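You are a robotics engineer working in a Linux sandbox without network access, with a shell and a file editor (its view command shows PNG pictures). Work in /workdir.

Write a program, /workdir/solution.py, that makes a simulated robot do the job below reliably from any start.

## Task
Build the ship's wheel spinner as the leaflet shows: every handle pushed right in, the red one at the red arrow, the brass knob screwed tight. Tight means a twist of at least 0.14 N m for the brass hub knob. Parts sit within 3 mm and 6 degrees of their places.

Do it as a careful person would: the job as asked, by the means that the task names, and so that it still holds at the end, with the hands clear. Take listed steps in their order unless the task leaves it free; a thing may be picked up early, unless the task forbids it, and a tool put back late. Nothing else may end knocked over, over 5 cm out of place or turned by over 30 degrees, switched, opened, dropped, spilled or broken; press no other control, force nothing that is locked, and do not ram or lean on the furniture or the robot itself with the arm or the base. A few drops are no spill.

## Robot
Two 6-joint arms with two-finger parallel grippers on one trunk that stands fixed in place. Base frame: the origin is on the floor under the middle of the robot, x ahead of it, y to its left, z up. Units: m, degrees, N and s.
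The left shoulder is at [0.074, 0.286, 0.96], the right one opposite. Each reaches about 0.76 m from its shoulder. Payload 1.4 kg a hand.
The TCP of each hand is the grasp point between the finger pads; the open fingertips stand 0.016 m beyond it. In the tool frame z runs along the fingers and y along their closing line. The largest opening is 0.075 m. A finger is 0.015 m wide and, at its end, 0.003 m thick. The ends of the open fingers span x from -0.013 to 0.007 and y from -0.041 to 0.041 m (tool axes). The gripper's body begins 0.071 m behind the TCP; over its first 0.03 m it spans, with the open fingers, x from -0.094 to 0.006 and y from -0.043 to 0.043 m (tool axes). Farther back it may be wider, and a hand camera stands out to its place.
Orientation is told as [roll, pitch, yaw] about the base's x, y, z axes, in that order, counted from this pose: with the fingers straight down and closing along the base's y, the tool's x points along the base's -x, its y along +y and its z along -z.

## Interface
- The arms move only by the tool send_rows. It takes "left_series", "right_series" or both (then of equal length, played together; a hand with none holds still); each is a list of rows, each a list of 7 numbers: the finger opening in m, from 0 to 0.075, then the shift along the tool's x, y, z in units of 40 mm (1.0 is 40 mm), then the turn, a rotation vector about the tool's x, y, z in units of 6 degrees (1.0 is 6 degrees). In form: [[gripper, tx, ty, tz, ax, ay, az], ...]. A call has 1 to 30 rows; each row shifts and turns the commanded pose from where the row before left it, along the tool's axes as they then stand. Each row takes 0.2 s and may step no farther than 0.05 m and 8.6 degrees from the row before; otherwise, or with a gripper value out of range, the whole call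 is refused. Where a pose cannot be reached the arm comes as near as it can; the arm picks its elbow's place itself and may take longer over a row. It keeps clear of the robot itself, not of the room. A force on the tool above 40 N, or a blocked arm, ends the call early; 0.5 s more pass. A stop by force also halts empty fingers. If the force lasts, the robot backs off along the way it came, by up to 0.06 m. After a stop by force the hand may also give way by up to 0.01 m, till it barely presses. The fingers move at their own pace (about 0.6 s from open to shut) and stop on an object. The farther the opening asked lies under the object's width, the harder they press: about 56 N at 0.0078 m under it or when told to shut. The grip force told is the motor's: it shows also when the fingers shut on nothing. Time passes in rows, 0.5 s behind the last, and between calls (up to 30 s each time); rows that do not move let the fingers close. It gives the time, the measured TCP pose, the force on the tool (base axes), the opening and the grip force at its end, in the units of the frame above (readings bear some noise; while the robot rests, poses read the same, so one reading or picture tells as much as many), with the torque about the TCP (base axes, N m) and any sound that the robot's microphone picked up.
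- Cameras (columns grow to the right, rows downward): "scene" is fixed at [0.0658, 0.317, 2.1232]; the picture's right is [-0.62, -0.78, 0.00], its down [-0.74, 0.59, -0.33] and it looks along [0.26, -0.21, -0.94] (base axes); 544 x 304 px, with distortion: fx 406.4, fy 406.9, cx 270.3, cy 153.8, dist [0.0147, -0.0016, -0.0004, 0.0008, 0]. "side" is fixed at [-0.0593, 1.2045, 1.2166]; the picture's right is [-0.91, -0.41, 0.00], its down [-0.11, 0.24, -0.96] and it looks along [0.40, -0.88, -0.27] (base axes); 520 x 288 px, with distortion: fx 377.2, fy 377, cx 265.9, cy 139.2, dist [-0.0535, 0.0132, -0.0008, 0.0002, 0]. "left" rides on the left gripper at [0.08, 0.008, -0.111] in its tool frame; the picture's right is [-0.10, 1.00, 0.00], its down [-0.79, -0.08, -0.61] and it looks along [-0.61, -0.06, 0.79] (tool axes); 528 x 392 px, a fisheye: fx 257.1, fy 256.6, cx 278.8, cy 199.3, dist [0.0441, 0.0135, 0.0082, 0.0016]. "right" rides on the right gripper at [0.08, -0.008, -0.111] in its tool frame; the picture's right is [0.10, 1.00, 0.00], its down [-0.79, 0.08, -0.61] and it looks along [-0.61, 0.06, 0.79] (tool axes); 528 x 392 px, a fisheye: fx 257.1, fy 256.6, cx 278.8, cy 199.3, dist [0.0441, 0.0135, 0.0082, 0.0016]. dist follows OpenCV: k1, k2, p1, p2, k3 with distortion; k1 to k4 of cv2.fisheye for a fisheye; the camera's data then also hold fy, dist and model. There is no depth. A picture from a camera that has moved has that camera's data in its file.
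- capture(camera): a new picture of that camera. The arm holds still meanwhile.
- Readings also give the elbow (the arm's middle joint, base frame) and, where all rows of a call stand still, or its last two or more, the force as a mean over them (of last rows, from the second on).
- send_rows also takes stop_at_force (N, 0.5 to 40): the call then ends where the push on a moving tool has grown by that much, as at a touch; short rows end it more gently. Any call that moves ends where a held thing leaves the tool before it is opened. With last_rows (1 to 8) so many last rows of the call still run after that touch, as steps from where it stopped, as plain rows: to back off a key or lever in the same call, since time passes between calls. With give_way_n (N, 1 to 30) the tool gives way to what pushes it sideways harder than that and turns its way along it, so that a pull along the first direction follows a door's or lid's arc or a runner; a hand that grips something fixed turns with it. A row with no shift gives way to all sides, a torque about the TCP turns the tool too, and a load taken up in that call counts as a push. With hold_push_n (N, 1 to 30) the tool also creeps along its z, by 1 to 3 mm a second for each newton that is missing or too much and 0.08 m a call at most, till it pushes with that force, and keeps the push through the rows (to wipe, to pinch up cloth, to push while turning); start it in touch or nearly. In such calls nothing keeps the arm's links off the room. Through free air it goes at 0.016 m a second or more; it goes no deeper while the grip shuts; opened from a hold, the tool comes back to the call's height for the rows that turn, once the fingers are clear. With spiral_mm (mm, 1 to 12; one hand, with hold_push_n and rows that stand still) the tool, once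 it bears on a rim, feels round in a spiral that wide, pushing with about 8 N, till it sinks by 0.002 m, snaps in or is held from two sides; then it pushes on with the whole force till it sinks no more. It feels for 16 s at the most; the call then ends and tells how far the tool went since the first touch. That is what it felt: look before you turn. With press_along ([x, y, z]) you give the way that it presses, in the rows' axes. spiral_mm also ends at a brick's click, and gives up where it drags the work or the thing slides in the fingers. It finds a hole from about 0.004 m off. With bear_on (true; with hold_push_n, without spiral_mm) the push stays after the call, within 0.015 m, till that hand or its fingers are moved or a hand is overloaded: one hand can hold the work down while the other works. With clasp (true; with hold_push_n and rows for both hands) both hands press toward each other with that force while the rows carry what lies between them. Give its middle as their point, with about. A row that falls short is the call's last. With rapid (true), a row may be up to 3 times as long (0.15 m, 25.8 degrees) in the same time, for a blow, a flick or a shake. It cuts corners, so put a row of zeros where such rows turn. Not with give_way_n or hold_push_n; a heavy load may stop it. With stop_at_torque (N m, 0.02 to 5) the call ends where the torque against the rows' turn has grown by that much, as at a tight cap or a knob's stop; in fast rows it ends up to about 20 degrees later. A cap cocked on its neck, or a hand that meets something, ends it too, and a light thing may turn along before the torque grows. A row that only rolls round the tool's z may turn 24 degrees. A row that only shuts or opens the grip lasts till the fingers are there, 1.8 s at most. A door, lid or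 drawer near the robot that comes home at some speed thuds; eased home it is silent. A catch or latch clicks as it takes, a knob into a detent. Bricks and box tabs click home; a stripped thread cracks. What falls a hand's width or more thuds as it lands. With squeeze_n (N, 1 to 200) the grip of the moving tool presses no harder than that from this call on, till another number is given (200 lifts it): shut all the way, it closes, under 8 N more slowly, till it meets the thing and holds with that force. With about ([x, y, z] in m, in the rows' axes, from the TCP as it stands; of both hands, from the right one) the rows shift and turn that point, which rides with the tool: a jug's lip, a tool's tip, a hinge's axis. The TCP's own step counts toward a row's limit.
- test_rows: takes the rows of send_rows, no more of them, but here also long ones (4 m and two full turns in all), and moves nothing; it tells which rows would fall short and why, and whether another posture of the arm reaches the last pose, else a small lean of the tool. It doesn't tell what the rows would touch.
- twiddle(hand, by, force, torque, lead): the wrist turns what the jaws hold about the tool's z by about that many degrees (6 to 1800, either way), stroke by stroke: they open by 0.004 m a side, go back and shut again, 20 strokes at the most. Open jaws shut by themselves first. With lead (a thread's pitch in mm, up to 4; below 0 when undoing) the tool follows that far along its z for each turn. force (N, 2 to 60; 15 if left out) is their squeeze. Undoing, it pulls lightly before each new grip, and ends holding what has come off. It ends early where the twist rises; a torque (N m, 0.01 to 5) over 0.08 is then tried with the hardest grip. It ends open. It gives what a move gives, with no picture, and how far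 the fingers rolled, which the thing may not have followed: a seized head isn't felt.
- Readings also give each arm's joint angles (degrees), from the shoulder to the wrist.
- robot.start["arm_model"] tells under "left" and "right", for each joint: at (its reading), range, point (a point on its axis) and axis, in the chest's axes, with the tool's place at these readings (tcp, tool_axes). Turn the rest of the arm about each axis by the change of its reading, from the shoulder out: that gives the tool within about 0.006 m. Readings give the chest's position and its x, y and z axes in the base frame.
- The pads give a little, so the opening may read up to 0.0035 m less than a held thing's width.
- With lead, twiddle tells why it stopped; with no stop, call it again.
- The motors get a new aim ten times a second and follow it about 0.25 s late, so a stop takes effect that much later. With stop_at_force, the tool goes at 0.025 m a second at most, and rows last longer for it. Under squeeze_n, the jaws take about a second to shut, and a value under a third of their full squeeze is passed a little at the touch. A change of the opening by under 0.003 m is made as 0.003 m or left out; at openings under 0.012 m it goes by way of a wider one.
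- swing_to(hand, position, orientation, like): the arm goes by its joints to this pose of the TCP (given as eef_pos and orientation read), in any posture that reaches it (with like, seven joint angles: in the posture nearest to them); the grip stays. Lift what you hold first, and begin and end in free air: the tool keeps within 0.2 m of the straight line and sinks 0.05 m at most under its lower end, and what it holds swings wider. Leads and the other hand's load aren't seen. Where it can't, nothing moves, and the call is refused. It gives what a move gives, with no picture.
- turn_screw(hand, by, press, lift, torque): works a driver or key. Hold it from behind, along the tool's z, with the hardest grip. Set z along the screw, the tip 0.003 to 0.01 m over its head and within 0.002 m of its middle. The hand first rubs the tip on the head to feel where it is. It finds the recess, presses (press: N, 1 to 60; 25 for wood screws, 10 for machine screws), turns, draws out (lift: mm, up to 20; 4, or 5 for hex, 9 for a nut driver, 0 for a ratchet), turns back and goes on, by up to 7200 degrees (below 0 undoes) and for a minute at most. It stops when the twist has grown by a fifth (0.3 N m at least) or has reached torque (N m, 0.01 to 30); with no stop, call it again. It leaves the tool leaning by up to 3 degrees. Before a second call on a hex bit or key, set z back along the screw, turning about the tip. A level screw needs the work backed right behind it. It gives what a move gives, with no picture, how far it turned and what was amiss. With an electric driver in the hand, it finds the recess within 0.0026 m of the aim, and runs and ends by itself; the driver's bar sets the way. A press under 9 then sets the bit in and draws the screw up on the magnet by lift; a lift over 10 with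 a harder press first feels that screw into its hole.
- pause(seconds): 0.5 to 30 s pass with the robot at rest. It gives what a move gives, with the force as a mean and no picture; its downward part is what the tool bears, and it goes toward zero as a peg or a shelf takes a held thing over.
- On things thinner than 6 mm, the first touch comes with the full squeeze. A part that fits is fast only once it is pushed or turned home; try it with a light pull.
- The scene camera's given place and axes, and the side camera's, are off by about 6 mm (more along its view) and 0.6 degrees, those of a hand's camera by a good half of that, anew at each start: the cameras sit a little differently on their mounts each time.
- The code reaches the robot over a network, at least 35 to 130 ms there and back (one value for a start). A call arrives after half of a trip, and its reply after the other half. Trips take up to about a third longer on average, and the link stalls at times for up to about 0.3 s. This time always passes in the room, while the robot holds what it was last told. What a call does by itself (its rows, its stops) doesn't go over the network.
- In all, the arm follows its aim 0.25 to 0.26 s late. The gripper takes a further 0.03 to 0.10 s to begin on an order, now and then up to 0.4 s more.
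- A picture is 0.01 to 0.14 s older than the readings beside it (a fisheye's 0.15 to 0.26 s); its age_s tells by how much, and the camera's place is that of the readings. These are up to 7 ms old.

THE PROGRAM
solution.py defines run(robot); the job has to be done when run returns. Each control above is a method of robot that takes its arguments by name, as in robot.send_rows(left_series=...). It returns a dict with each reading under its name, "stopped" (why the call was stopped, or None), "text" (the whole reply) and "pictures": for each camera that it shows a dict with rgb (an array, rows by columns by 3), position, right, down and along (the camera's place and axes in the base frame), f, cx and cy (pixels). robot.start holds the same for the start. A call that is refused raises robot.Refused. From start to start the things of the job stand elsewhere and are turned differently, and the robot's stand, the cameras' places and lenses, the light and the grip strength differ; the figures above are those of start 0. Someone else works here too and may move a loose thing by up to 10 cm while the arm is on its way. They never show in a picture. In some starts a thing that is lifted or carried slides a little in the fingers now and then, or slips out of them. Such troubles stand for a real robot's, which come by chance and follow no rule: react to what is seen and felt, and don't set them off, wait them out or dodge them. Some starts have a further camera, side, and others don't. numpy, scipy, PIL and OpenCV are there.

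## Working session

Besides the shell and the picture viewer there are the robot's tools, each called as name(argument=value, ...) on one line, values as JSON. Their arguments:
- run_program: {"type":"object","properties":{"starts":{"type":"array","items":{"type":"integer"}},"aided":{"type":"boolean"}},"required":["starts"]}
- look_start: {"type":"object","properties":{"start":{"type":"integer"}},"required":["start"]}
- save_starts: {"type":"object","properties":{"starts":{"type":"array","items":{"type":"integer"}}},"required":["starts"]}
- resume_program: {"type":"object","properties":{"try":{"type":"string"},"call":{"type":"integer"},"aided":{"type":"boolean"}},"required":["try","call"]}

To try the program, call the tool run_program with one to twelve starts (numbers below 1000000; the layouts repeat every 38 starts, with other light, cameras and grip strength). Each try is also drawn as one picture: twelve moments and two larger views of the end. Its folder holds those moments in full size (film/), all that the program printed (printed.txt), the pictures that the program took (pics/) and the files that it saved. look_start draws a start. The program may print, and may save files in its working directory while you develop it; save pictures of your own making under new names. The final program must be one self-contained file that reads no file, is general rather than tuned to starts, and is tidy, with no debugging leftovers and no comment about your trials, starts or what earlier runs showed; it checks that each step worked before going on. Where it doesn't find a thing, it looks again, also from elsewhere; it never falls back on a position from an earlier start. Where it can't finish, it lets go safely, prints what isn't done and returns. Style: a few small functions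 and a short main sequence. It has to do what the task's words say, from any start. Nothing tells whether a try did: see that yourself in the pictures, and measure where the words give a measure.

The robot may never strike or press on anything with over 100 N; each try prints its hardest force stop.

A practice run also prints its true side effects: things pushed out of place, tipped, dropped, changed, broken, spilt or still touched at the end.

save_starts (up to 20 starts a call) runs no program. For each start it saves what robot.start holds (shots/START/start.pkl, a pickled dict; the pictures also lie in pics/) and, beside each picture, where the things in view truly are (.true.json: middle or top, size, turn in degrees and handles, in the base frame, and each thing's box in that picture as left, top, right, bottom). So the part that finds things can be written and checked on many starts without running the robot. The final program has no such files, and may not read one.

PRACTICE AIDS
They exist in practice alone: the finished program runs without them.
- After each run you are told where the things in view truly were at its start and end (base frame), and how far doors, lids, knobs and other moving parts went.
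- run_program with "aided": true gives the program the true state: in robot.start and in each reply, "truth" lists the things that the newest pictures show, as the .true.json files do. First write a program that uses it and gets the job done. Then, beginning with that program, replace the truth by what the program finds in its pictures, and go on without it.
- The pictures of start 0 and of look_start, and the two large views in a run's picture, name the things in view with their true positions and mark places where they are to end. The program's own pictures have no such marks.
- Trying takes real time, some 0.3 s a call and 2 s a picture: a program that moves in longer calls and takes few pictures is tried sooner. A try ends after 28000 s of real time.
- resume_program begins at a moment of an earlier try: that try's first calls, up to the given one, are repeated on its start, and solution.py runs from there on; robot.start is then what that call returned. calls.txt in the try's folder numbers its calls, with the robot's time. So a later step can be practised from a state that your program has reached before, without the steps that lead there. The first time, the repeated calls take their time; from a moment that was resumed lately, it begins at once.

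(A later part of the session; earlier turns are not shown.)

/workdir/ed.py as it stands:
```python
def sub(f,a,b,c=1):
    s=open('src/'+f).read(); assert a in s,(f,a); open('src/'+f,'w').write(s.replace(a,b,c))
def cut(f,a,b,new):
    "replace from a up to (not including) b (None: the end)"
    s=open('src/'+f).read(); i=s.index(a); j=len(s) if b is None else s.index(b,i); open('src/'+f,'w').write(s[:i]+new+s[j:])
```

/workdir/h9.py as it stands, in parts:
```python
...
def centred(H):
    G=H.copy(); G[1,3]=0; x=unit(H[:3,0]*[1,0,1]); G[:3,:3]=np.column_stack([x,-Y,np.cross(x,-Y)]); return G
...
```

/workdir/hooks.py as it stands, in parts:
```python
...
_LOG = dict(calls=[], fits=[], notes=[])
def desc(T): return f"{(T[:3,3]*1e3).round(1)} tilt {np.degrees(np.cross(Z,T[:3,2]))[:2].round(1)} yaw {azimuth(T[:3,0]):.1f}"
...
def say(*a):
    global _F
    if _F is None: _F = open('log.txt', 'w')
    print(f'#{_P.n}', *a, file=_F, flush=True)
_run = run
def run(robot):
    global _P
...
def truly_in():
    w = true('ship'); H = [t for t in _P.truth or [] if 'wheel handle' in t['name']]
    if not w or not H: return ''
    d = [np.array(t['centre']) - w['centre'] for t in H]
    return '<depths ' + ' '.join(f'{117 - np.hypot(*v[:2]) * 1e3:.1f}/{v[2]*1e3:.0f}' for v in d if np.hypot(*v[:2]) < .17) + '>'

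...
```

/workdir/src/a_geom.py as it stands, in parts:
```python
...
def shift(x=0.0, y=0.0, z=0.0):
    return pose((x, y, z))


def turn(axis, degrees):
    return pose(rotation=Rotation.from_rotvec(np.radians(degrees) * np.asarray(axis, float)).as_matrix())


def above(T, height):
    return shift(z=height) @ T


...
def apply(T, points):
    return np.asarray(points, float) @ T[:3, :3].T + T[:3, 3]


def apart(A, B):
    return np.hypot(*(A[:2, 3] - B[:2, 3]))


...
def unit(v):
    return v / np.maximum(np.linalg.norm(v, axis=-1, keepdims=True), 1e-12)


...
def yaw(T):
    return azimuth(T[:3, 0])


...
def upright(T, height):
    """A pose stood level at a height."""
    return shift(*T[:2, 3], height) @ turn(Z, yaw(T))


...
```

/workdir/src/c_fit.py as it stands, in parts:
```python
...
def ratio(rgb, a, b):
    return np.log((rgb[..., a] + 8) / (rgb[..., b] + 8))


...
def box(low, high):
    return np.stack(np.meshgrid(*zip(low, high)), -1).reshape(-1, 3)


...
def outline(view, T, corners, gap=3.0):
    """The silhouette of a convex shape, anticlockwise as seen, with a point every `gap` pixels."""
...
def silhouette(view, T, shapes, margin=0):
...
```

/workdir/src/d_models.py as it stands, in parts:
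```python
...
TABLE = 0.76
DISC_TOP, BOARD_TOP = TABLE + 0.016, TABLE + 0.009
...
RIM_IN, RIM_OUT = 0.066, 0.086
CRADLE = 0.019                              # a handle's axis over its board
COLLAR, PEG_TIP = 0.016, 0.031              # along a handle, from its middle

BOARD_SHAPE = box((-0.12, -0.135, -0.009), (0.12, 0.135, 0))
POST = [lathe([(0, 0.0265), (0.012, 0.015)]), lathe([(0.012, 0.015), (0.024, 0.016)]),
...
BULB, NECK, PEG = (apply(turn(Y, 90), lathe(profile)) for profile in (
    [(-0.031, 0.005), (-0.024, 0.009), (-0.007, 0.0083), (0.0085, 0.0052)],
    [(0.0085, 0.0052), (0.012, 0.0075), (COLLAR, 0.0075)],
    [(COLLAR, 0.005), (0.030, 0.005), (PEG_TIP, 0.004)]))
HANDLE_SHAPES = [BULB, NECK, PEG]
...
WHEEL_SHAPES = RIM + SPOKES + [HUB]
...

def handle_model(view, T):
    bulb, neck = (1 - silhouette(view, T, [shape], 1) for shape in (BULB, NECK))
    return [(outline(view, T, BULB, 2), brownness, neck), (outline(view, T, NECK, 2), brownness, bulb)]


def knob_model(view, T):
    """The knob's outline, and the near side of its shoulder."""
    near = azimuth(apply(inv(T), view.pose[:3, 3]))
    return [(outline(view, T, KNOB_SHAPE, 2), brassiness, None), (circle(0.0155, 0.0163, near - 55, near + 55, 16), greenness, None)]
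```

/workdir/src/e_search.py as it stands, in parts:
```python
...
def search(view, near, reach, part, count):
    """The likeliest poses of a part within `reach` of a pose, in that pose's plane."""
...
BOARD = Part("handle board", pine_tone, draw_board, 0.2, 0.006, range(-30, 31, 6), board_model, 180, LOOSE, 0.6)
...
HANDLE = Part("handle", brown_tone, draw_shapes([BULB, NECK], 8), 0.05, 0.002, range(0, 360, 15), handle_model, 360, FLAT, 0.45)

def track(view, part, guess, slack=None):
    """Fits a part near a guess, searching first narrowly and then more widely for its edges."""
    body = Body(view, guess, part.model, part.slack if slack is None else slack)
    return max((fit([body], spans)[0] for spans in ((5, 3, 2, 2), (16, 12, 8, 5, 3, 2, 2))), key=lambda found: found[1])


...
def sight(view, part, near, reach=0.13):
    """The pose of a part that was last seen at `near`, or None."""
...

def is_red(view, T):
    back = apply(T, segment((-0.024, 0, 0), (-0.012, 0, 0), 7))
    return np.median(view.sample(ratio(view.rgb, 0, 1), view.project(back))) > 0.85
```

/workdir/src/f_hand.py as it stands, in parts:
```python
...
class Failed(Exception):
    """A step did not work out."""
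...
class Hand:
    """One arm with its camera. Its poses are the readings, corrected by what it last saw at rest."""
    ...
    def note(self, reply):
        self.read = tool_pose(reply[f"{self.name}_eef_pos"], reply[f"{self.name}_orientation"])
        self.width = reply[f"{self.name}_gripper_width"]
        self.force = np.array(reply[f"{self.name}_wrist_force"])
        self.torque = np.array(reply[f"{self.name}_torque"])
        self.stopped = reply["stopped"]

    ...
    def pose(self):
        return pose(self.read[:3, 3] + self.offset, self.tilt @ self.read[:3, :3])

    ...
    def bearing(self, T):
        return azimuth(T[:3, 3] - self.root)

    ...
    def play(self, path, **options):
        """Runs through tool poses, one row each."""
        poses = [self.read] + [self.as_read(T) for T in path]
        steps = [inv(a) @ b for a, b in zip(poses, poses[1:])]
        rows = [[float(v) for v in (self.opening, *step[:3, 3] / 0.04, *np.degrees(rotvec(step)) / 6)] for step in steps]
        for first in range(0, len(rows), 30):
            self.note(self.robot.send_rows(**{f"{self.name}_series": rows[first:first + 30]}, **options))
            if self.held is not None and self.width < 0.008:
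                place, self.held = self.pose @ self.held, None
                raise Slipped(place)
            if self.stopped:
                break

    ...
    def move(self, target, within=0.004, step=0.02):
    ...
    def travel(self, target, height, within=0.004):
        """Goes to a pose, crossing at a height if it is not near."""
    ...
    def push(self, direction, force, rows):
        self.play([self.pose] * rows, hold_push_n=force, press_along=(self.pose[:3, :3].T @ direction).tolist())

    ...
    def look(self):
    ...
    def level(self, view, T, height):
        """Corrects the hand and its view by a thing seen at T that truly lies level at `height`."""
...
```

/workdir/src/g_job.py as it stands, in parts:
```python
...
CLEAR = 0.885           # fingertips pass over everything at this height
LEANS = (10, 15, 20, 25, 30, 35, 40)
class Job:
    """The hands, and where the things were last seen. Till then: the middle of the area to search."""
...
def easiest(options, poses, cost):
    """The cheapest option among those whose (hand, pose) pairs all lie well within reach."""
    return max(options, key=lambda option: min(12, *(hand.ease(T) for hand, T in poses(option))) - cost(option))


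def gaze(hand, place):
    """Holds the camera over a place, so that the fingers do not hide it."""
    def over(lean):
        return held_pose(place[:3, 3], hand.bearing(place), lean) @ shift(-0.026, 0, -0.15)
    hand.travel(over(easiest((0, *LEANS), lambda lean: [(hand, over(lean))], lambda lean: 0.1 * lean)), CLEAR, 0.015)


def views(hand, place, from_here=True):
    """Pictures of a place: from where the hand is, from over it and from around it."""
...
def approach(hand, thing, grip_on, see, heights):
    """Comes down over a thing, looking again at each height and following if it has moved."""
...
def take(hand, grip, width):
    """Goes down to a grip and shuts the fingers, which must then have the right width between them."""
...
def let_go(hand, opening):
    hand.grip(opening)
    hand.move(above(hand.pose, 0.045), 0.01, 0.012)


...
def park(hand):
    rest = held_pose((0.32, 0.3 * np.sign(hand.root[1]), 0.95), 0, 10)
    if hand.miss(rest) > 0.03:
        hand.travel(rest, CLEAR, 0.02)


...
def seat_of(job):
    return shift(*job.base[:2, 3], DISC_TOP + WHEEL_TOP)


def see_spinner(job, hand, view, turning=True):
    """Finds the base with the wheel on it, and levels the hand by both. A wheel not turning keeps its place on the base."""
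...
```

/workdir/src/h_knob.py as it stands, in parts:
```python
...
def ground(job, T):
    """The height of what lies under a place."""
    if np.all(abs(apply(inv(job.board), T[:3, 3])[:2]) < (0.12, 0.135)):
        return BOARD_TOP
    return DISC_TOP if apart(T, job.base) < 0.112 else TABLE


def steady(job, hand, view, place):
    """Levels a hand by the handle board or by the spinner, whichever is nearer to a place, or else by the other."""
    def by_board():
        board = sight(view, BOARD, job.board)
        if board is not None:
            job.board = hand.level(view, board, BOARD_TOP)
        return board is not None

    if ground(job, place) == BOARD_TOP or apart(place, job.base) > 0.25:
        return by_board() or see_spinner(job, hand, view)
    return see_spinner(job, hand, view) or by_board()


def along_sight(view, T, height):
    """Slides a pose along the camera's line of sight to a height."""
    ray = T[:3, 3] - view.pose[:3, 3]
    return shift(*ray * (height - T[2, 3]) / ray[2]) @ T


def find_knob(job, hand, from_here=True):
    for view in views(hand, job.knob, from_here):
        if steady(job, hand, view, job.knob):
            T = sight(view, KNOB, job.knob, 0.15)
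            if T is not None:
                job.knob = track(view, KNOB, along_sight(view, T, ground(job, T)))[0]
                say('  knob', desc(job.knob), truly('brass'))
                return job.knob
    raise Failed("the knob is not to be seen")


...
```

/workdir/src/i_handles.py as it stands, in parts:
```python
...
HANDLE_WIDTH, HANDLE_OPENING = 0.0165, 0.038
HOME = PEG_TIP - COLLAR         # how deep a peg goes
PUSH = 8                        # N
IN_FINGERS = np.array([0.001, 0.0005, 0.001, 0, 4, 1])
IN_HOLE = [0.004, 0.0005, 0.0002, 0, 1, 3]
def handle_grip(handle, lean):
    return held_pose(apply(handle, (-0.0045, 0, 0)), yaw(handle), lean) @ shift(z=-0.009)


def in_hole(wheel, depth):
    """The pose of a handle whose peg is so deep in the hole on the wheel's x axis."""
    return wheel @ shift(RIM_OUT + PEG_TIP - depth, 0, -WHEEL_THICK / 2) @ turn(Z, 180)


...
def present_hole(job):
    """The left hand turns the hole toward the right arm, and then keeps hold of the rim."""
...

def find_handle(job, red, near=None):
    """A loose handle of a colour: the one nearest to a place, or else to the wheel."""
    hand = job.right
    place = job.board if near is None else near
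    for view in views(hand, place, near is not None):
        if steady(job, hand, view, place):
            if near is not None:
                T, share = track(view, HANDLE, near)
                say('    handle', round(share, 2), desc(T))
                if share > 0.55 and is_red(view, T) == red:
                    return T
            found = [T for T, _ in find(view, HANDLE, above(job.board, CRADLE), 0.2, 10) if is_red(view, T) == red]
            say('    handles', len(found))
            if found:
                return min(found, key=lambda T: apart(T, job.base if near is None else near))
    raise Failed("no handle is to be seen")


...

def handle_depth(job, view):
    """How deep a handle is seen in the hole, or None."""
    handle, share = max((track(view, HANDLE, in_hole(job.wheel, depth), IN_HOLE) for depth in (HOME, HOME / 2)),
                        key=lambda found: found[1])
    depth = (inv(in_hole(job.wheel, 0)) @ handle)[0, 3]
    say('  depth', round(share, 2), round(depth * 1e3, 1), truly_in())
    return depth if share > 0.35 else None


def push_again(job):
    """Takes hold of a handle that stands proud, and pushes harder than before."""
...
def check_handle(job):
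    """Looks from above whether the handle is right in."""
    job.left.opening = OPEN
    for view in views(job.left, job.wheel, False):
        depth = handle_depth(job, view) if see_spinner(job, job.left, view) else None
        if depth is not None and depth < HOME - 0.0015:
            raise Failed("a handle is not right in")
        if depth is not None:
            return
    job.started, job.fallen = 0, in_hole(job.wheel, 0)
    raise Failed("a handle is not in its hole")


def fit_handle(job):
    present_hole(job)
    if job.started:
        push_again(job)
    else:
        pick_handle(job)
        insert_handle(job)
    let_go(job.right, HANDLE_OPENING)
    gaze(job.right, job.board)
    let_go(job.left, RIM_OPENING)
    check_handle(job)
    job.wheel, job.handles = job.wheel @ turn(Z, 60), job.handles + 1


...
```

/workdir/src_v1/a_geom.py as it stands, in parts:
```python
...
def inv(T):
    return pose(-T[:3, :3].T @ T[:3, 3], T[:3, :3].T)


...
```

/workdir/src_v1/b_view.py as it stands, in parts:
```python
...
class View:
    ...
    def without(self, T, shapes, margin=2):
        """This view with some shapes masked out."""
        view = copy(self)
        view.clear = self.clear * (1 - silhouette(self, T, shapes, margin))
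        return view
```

View /workdir/v/a.png

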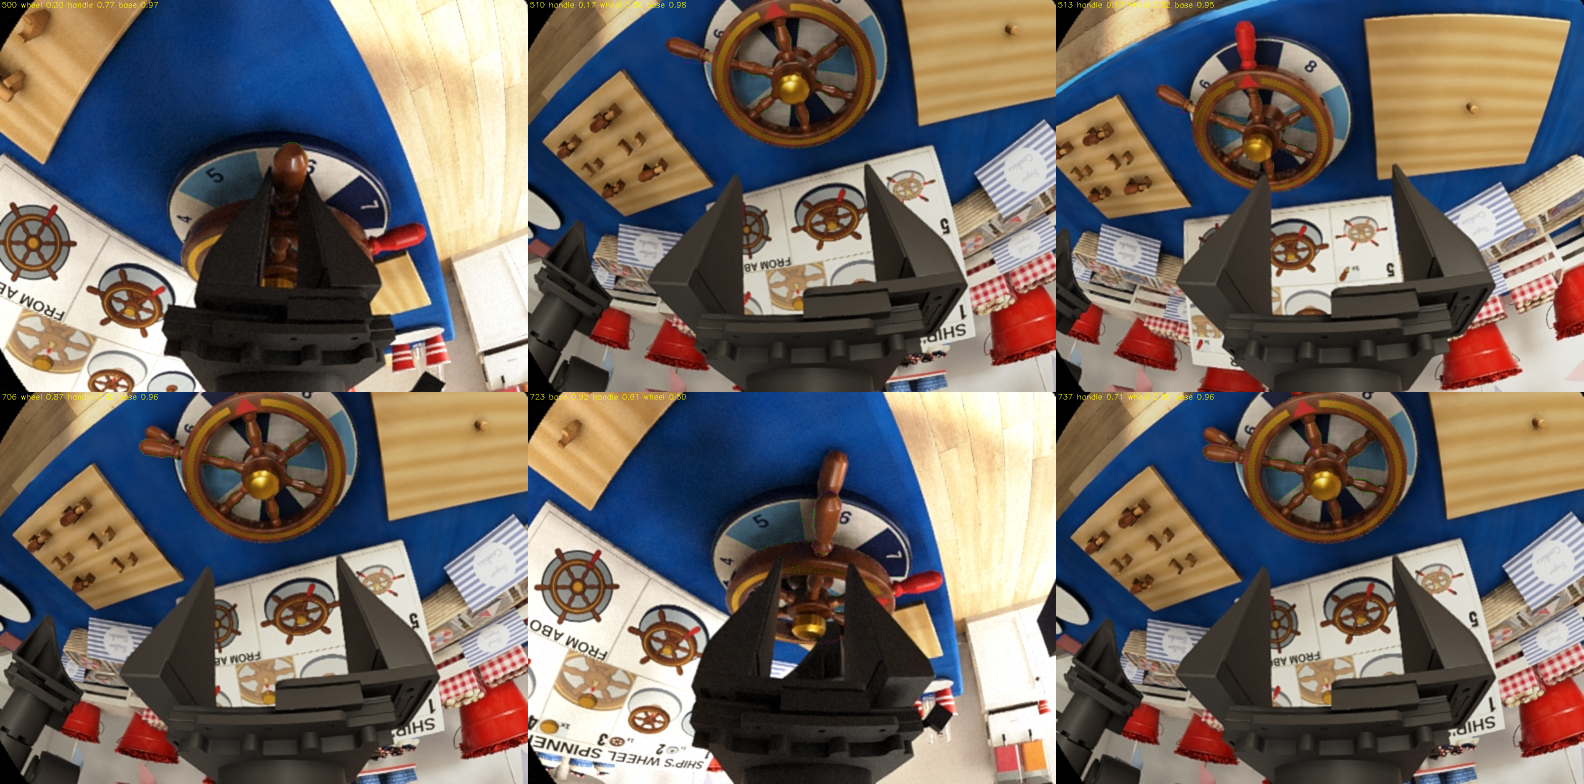

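```bash
cd /workdir && cp -r src src_v2 && cat > e1.py <<'EOF'
from ed import *
# models
sub('d_models.py','''CRADLE = 0.019                              # a handle's axis over its board
''','''LYING = 0.0082                              # a handle's axis over what it lies on
''')
sub('d_models.py','''BOARD_SHAPE = box(''','''CRADLES = [shift(x, y, 0.019) @ turn(Z, 90) for y in (0.0632, -0.0618) for x in (-0.022, -0.08, 0.036)]
BOARD_SHAPE = box(''')
cut('d_models.py','def handle_model','def knob_model','''def handle_model(view, T):
    bulb, neck = (1 - silhouette(view, T, [shape], 1) for shape in (BULB, NECK))
    return [(outline(view, T, BULB, 2), brownness, neck), (outline(view, T, NECK, 2), brownness, bulb)]


def held_handle_model(view, T):
    return handle_model(view, T) + [(outline(view, T, PEG, 2), warmth, 1 - silhouette(view, T, [BULB, NECK], 1))]


''')
cut('e_search.py','def is_red',None,'''def handle_colour(view, T):
    """What is seen where a handle would be at T: "red", "brown" or "none"; None if the place is hidden."""
    tone, bulb = ratio(view.rgb, 0, 1), silhouette(view, T, [BULB], -1)
    around = silhouette(view, T, [BULB], 10) - silhouette(view, T, HANDLE_SHAPES, 3)
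    inside, outside = (tone[mask * view.clear > 0] for mask in (bulb, around))
    if len(inside) < max(0.7 * bulb.sum(), 40) or len(outside) < 40:
        return None
    if np.median(inside) < np.median(outside) + 0.11:
        return "none"
    return "red" if np.median(inside) > 0.95 else "brown"
''')
sub('e_search.py','''

def track(view''','''HELD_HANDLE = HANDLE._replace(model=held_handle_model, slack=[0.002, 0, 0.0015, 0, 3, 0])


def track(view''')
sub('f_hand.py','''            self.note(self.robot.send_rows(**{f"{self.name}_series": rows[first:first + 30]}, **options))
''','''            try:
                self.note(self.robot.send_rows(**{f"{self.name}_series": rows[first:first + 30]}, **options))
            except self.robot.Refused as why:
                raise Failed(f"a move was refused: {why}")
''')
cut('h_knob.py','def steady','def along_sight','''def see_board(job, hand, view):
    """Finds the handle board, and levels the hand by it."""
    board = sight(view, BOARD, job.board)
    if board is not None:
        job.board = hand.level(view, board, BOARD_TOP)
    return board is not None


def landmarks(job, place):
    """The ways to level a hand near a place, the better one first."""
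    by_board = ground(job, place) == BOARD_TOP or apart(place, job.base) > 0.25
    return (see_board, see_spinner) if by_board else (see_spinner, see_board)


''')
sub('h_knob.py','if steady(job, hand, view, job.knob):','if any(see(job, hand, view) for see in landmarks(job, job.knob)):')
cut('i_handles.py','IN_FINGERS','IN_HOLE','REVERSED = shift(-0.009) @ turn(Z, 180)\n')
cut('i_handles.py','def find_handle','def handle_depth','''def centred(held):
    """A handle's pose in the tool's axes, as the fingers line it up midway between them."""
    x, y = unit(held[:3, 0] * [1, 0, 1]), Y * np.sign(held[1, 1])
    return pose(held[:3, 3] * [1, 0, 1], np.column_stack([x, y, np.cross(x, y)]))


def stray_handle(job, colour, place, from_here=True):
    """The handle of a colour that lies about nearest to a place, or None."""
    for view in views(job.right, place, from_here):
        if any([see(job, job.right, view) for see in landmarks(job, place)[::-1]]):
            view, found = view.without(job.wheel, WHEEL_SHAPES, 3), []
            for k in range(job.handles):
                view = view.without(in_hole(job.wheel @ turn(Z, -60 * (k + 1)), HOME), HANDLE_SHAPES, 4)
            for T in search(view, upright(place, BOARD_TOP + LYING), 0.17, HANDLE, 5):
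                T = along_sight(view, T, ground(job, T) + LYING)
                T, share = max((track(view, HANDLE, guess) for guess in (T, T @ REVERSED)), key=lambda f: f[1])
                say('    stray', round(share, 2), desc(T), handle_colour(view, T))
                if share > HANDLE.enough and handle_colour(view, T) == colour:
                    found.append(T)
            if found:
                return min(found, key=lambda T: apart(T, place))


def lay_back(job, colour, empty):
    """Finds a handle that lies about and lays it into one of the empty cradles."""
    hand = job.right

    def see(*places, from_here=True):
        for place in places:
            T = stray_handle(job, colour, place, from_here)
            if T is not None:
                return T
        raise Failed(f"no {colour} handle is to be seen")

    def cost(option):
        return 0.1 * option[1] + 8 * (apart(handle @ option[0] @ shift(0.04), job.base) < RIM_OUT + 0.02)

    def grip_on(T):
        return above(handle_grip(T @ way, lean), 0.002)

    park(job.left)
    handle = see(in_hole(seat_of(job) @ turn(Z, hand.bearing(job.base) + 180), 0), job.board, from_here=False)
    way, lean, cradle = easiest(
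        product((np.eye(4), REVERSED), (0, *LEANS), empty),
        lambda o: [(hand, above(handle_grip(T @ o[0], o[1]), h)) for T in (handle, job.board @ o[2]) for h in (0, 0.05)], cost)
    say('lay back', desc(handle), yaw(way), lean)
    handle = approach(hand, handle, grip_on, see, (0.07, 0.035))
    take(hand, grip_on(handle), HANDLE_WIDTH)
    hand.held = centred(inv(hand.pose) @ handle)
    hand.move(above(hand.pose, 0.06), 0.01, 0.01)
    gaze(hand, job.board)
    for height in (0.05, 0.02, 0.001):
        see_board(job, hand, hand.look())
        hand.travel(above(job.board @ cradle, height) @ inv(hand.held), CLEAR, 0.002)
    let_go(hand, HANDLE_OPENING)


def find_handle(job, colour):
    """A cradle that holds a handle of a colour."""
    job.right.opening = HANDLE_OPENING
    for _ in range(3):
        empty = {}
        for view in views(job.right, job.board @ shift(-0.03), False):
            if see_board(job, job.right, view):
                seen = [handle_colour(view, job.board @ cradle) for cradle in CRADLES]
                say('  cradles', seen)
                if colour in seen:
                    return CRADLES[seen.index(colour)]
                empty.update({k: CRADLES[k] for k in range(6) if seen[k] == "none"})
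        if empty:
            lay_back(job, colour, empty.values())
    raise Failed(f"no {colour} handle is to be had")


def handle_lean(job, handle):
    places = (handle, in_hole(seat_of(job) @ turn(Z, job.right.bearing(job.base) + 180), HOME + 0.01))
    return easiest(LEANS[2:], lambda lean: [(job.right, above(handle_grip(T, lean), h)) for T in places for h in (0, 0.05)],
                   lambda lean: 0.3 * lean)


def pick_handle(job, colour, cradle):
    hand, lean = job.right, handle_lean(job, job.board @ cradle)
    say('handle lean', lean)

    def see(_):
        for view in views(hand, job.board):
            if see_board(job, hand, view) and handle_colour(view, job.board @ cradle) == colour:
                return job.board @ cradle
        raise Failed("a handle has left its cradle")

    handle = approach(hand, job.board @ cradle, lambda T: handle_grip(T, lean), see, (0.06, 0.025))
    take(hand, handle_grip(handle, lean), HANDLE_WIDTH)
    hand.held = centred(inv(hand.pose) @ handle)
    say('  held', desc(hand.held))
    hand.move(above(hand.pose, 0.025), 0.01, 0.008)


def see_held_handle(job, gripped):
    """Finds the hole and the handle in the hand; returns the peg's tip in the axes of the hole."""
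    hand = job.right
    view = hand.look()
    handle, share = track(view, HELD_HANDLE, hand.pose @ gripped)
    say('    in hand', round(share, 2), desc(inv(gripped) @ inv(hand.pose) @ handle))
    if share > 0.35:
        hand.held = inv(hand.pose) @ handle
    if not see_spinner(job, hand, view.without(hand.pose @ hand.held, HANDLE_SHAPES, 1), False):
        raise Failed("the base is not to be seen under the handle")
    tip = apply(inv(in_hole(job.wheel, 0)) @ hand.pose @ hand.held, (PEG_TIP, 0, 0)) - PEG_TIP * X
    say('  tip', (tip * 1e3).round(1), truly_in())
    return tip


def try_hole(job, gripped, aside):
    """Aims the peg a little aside of the hole's middle and pushes; tells whether it went in."""
    hand = job.right
    for depth, within in ((-0.015, 0.003), (-0.003, 0.0008)):
        for _ in range(6):
            hand.move(in_hole(job.wheel, depth) @ shift(0, *aside) @ inv(hand.held), within, 0.01)
            if np.hypot(*(see_held_handle(job, gripped)[1:] - aside) * (1, 0.7)) < within:
                break
    for force in (PUSH, PUSH + 2, PUSH + 4):
        hand.push(in_hole(job.wheel, 0)[:3, 0], force, 12)
        depth, _, rise = see_held_handle(job, gripped)
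        say('pushed', force, round(depth * 1e3, 1), round(rise * 1e3, 1))
        if depth < 0.0025 or rise < -0.012:
            return False
        if depth > HOME - 0.0005:
            break
    return depth > HOME - 0.004


def insert_handle(job):
    """The peg is aimed high, since it slides down under the push, and differently each time that it meets the rim."""
    hand, gripped = job.right, job.right.held
    hand.travel(above(in_hole(job.wheel, -0.04), 0.015) @ inv(gripped), TABLE + 0.075)
    see_held_handle(job, gripped)
    for aside in ((0, 2), (0, 2), (0, 3.5), (1.2, 2.5), (-1.2, 2.5), (0, 0)):
        try:
            if try_hole(job, gripped, np.array(aside) / 1000):
                job.started, hand.held = 1, None
                return
        finally:
            if hand.held is not None:
                hand.move(in_hole(job.wheel, -0.02) @ inv(hand.held), 0.005, 0.008)
        see_spinner(job, job.left, job.left.look())
        see_held_handle(job, gripped)
    raise Failed("a handle does not go into its hole")


''')
sub('i_handles.py','job.started, job.fallen = 0, in_hole(job.wheel, 0)','job.started = 0')
cut('i_handles.py','def fit_handle','    let_go(job.right, HANDLE_OPENING)\n    gaze','''def fit_handle(job):
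    if job.started:
        present_hole(job)
        push_again(job)
    else:
        colour = "brown" if job.handles else "red"
        cradle = find_handle(job, colour)
        present_hole(job)
        pick_handle(job, colour, cradle)
        insert_handle(job)
''')
sub('i_handles.py','gaze(job.right, job.board)\n    let_go(job.left','gaze(job.right, job.board @ shift(-0.03))\n    let_go(job.left')
EOF
python3 e1.py && python3 - <<'EOF'
s=open('/workdir/hooks.py').read()
s=s.replace("_run = run\n","""_attempt = attempt
def attempt(job, step):
    _LOG.setdefault('jobs', {})[_P.n] = dict({k: v for k, v in vars(job).items() if k not in ('left', 'right')},
        **{h.name: {k: (list(v) if k == 'mounts' else copy(v)) for k, v in vars(h).items() if k != 'robot'} for h in (job.left, job.right)})
    return _attempt(job, step)
def saved_job(robot, run, n):
    d = _pk.load(open(f'/workdir/runs/{run}/log.pkl', 'rb'))['jobs'][n]; job = Job.__new__(Job); vars(job).update(d)
    for name in ('left', 'right'):
        h = Hand.__new__(Hand); vars(h).update(d[name]); h.robot = robot; h.note(robot.start); setattr(job, name, h)
    return job
_run = run
""")
open('/workdir/hooks.py','w').write(s)
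EOF
./build.sh
```

```text
1519 solution.py
```

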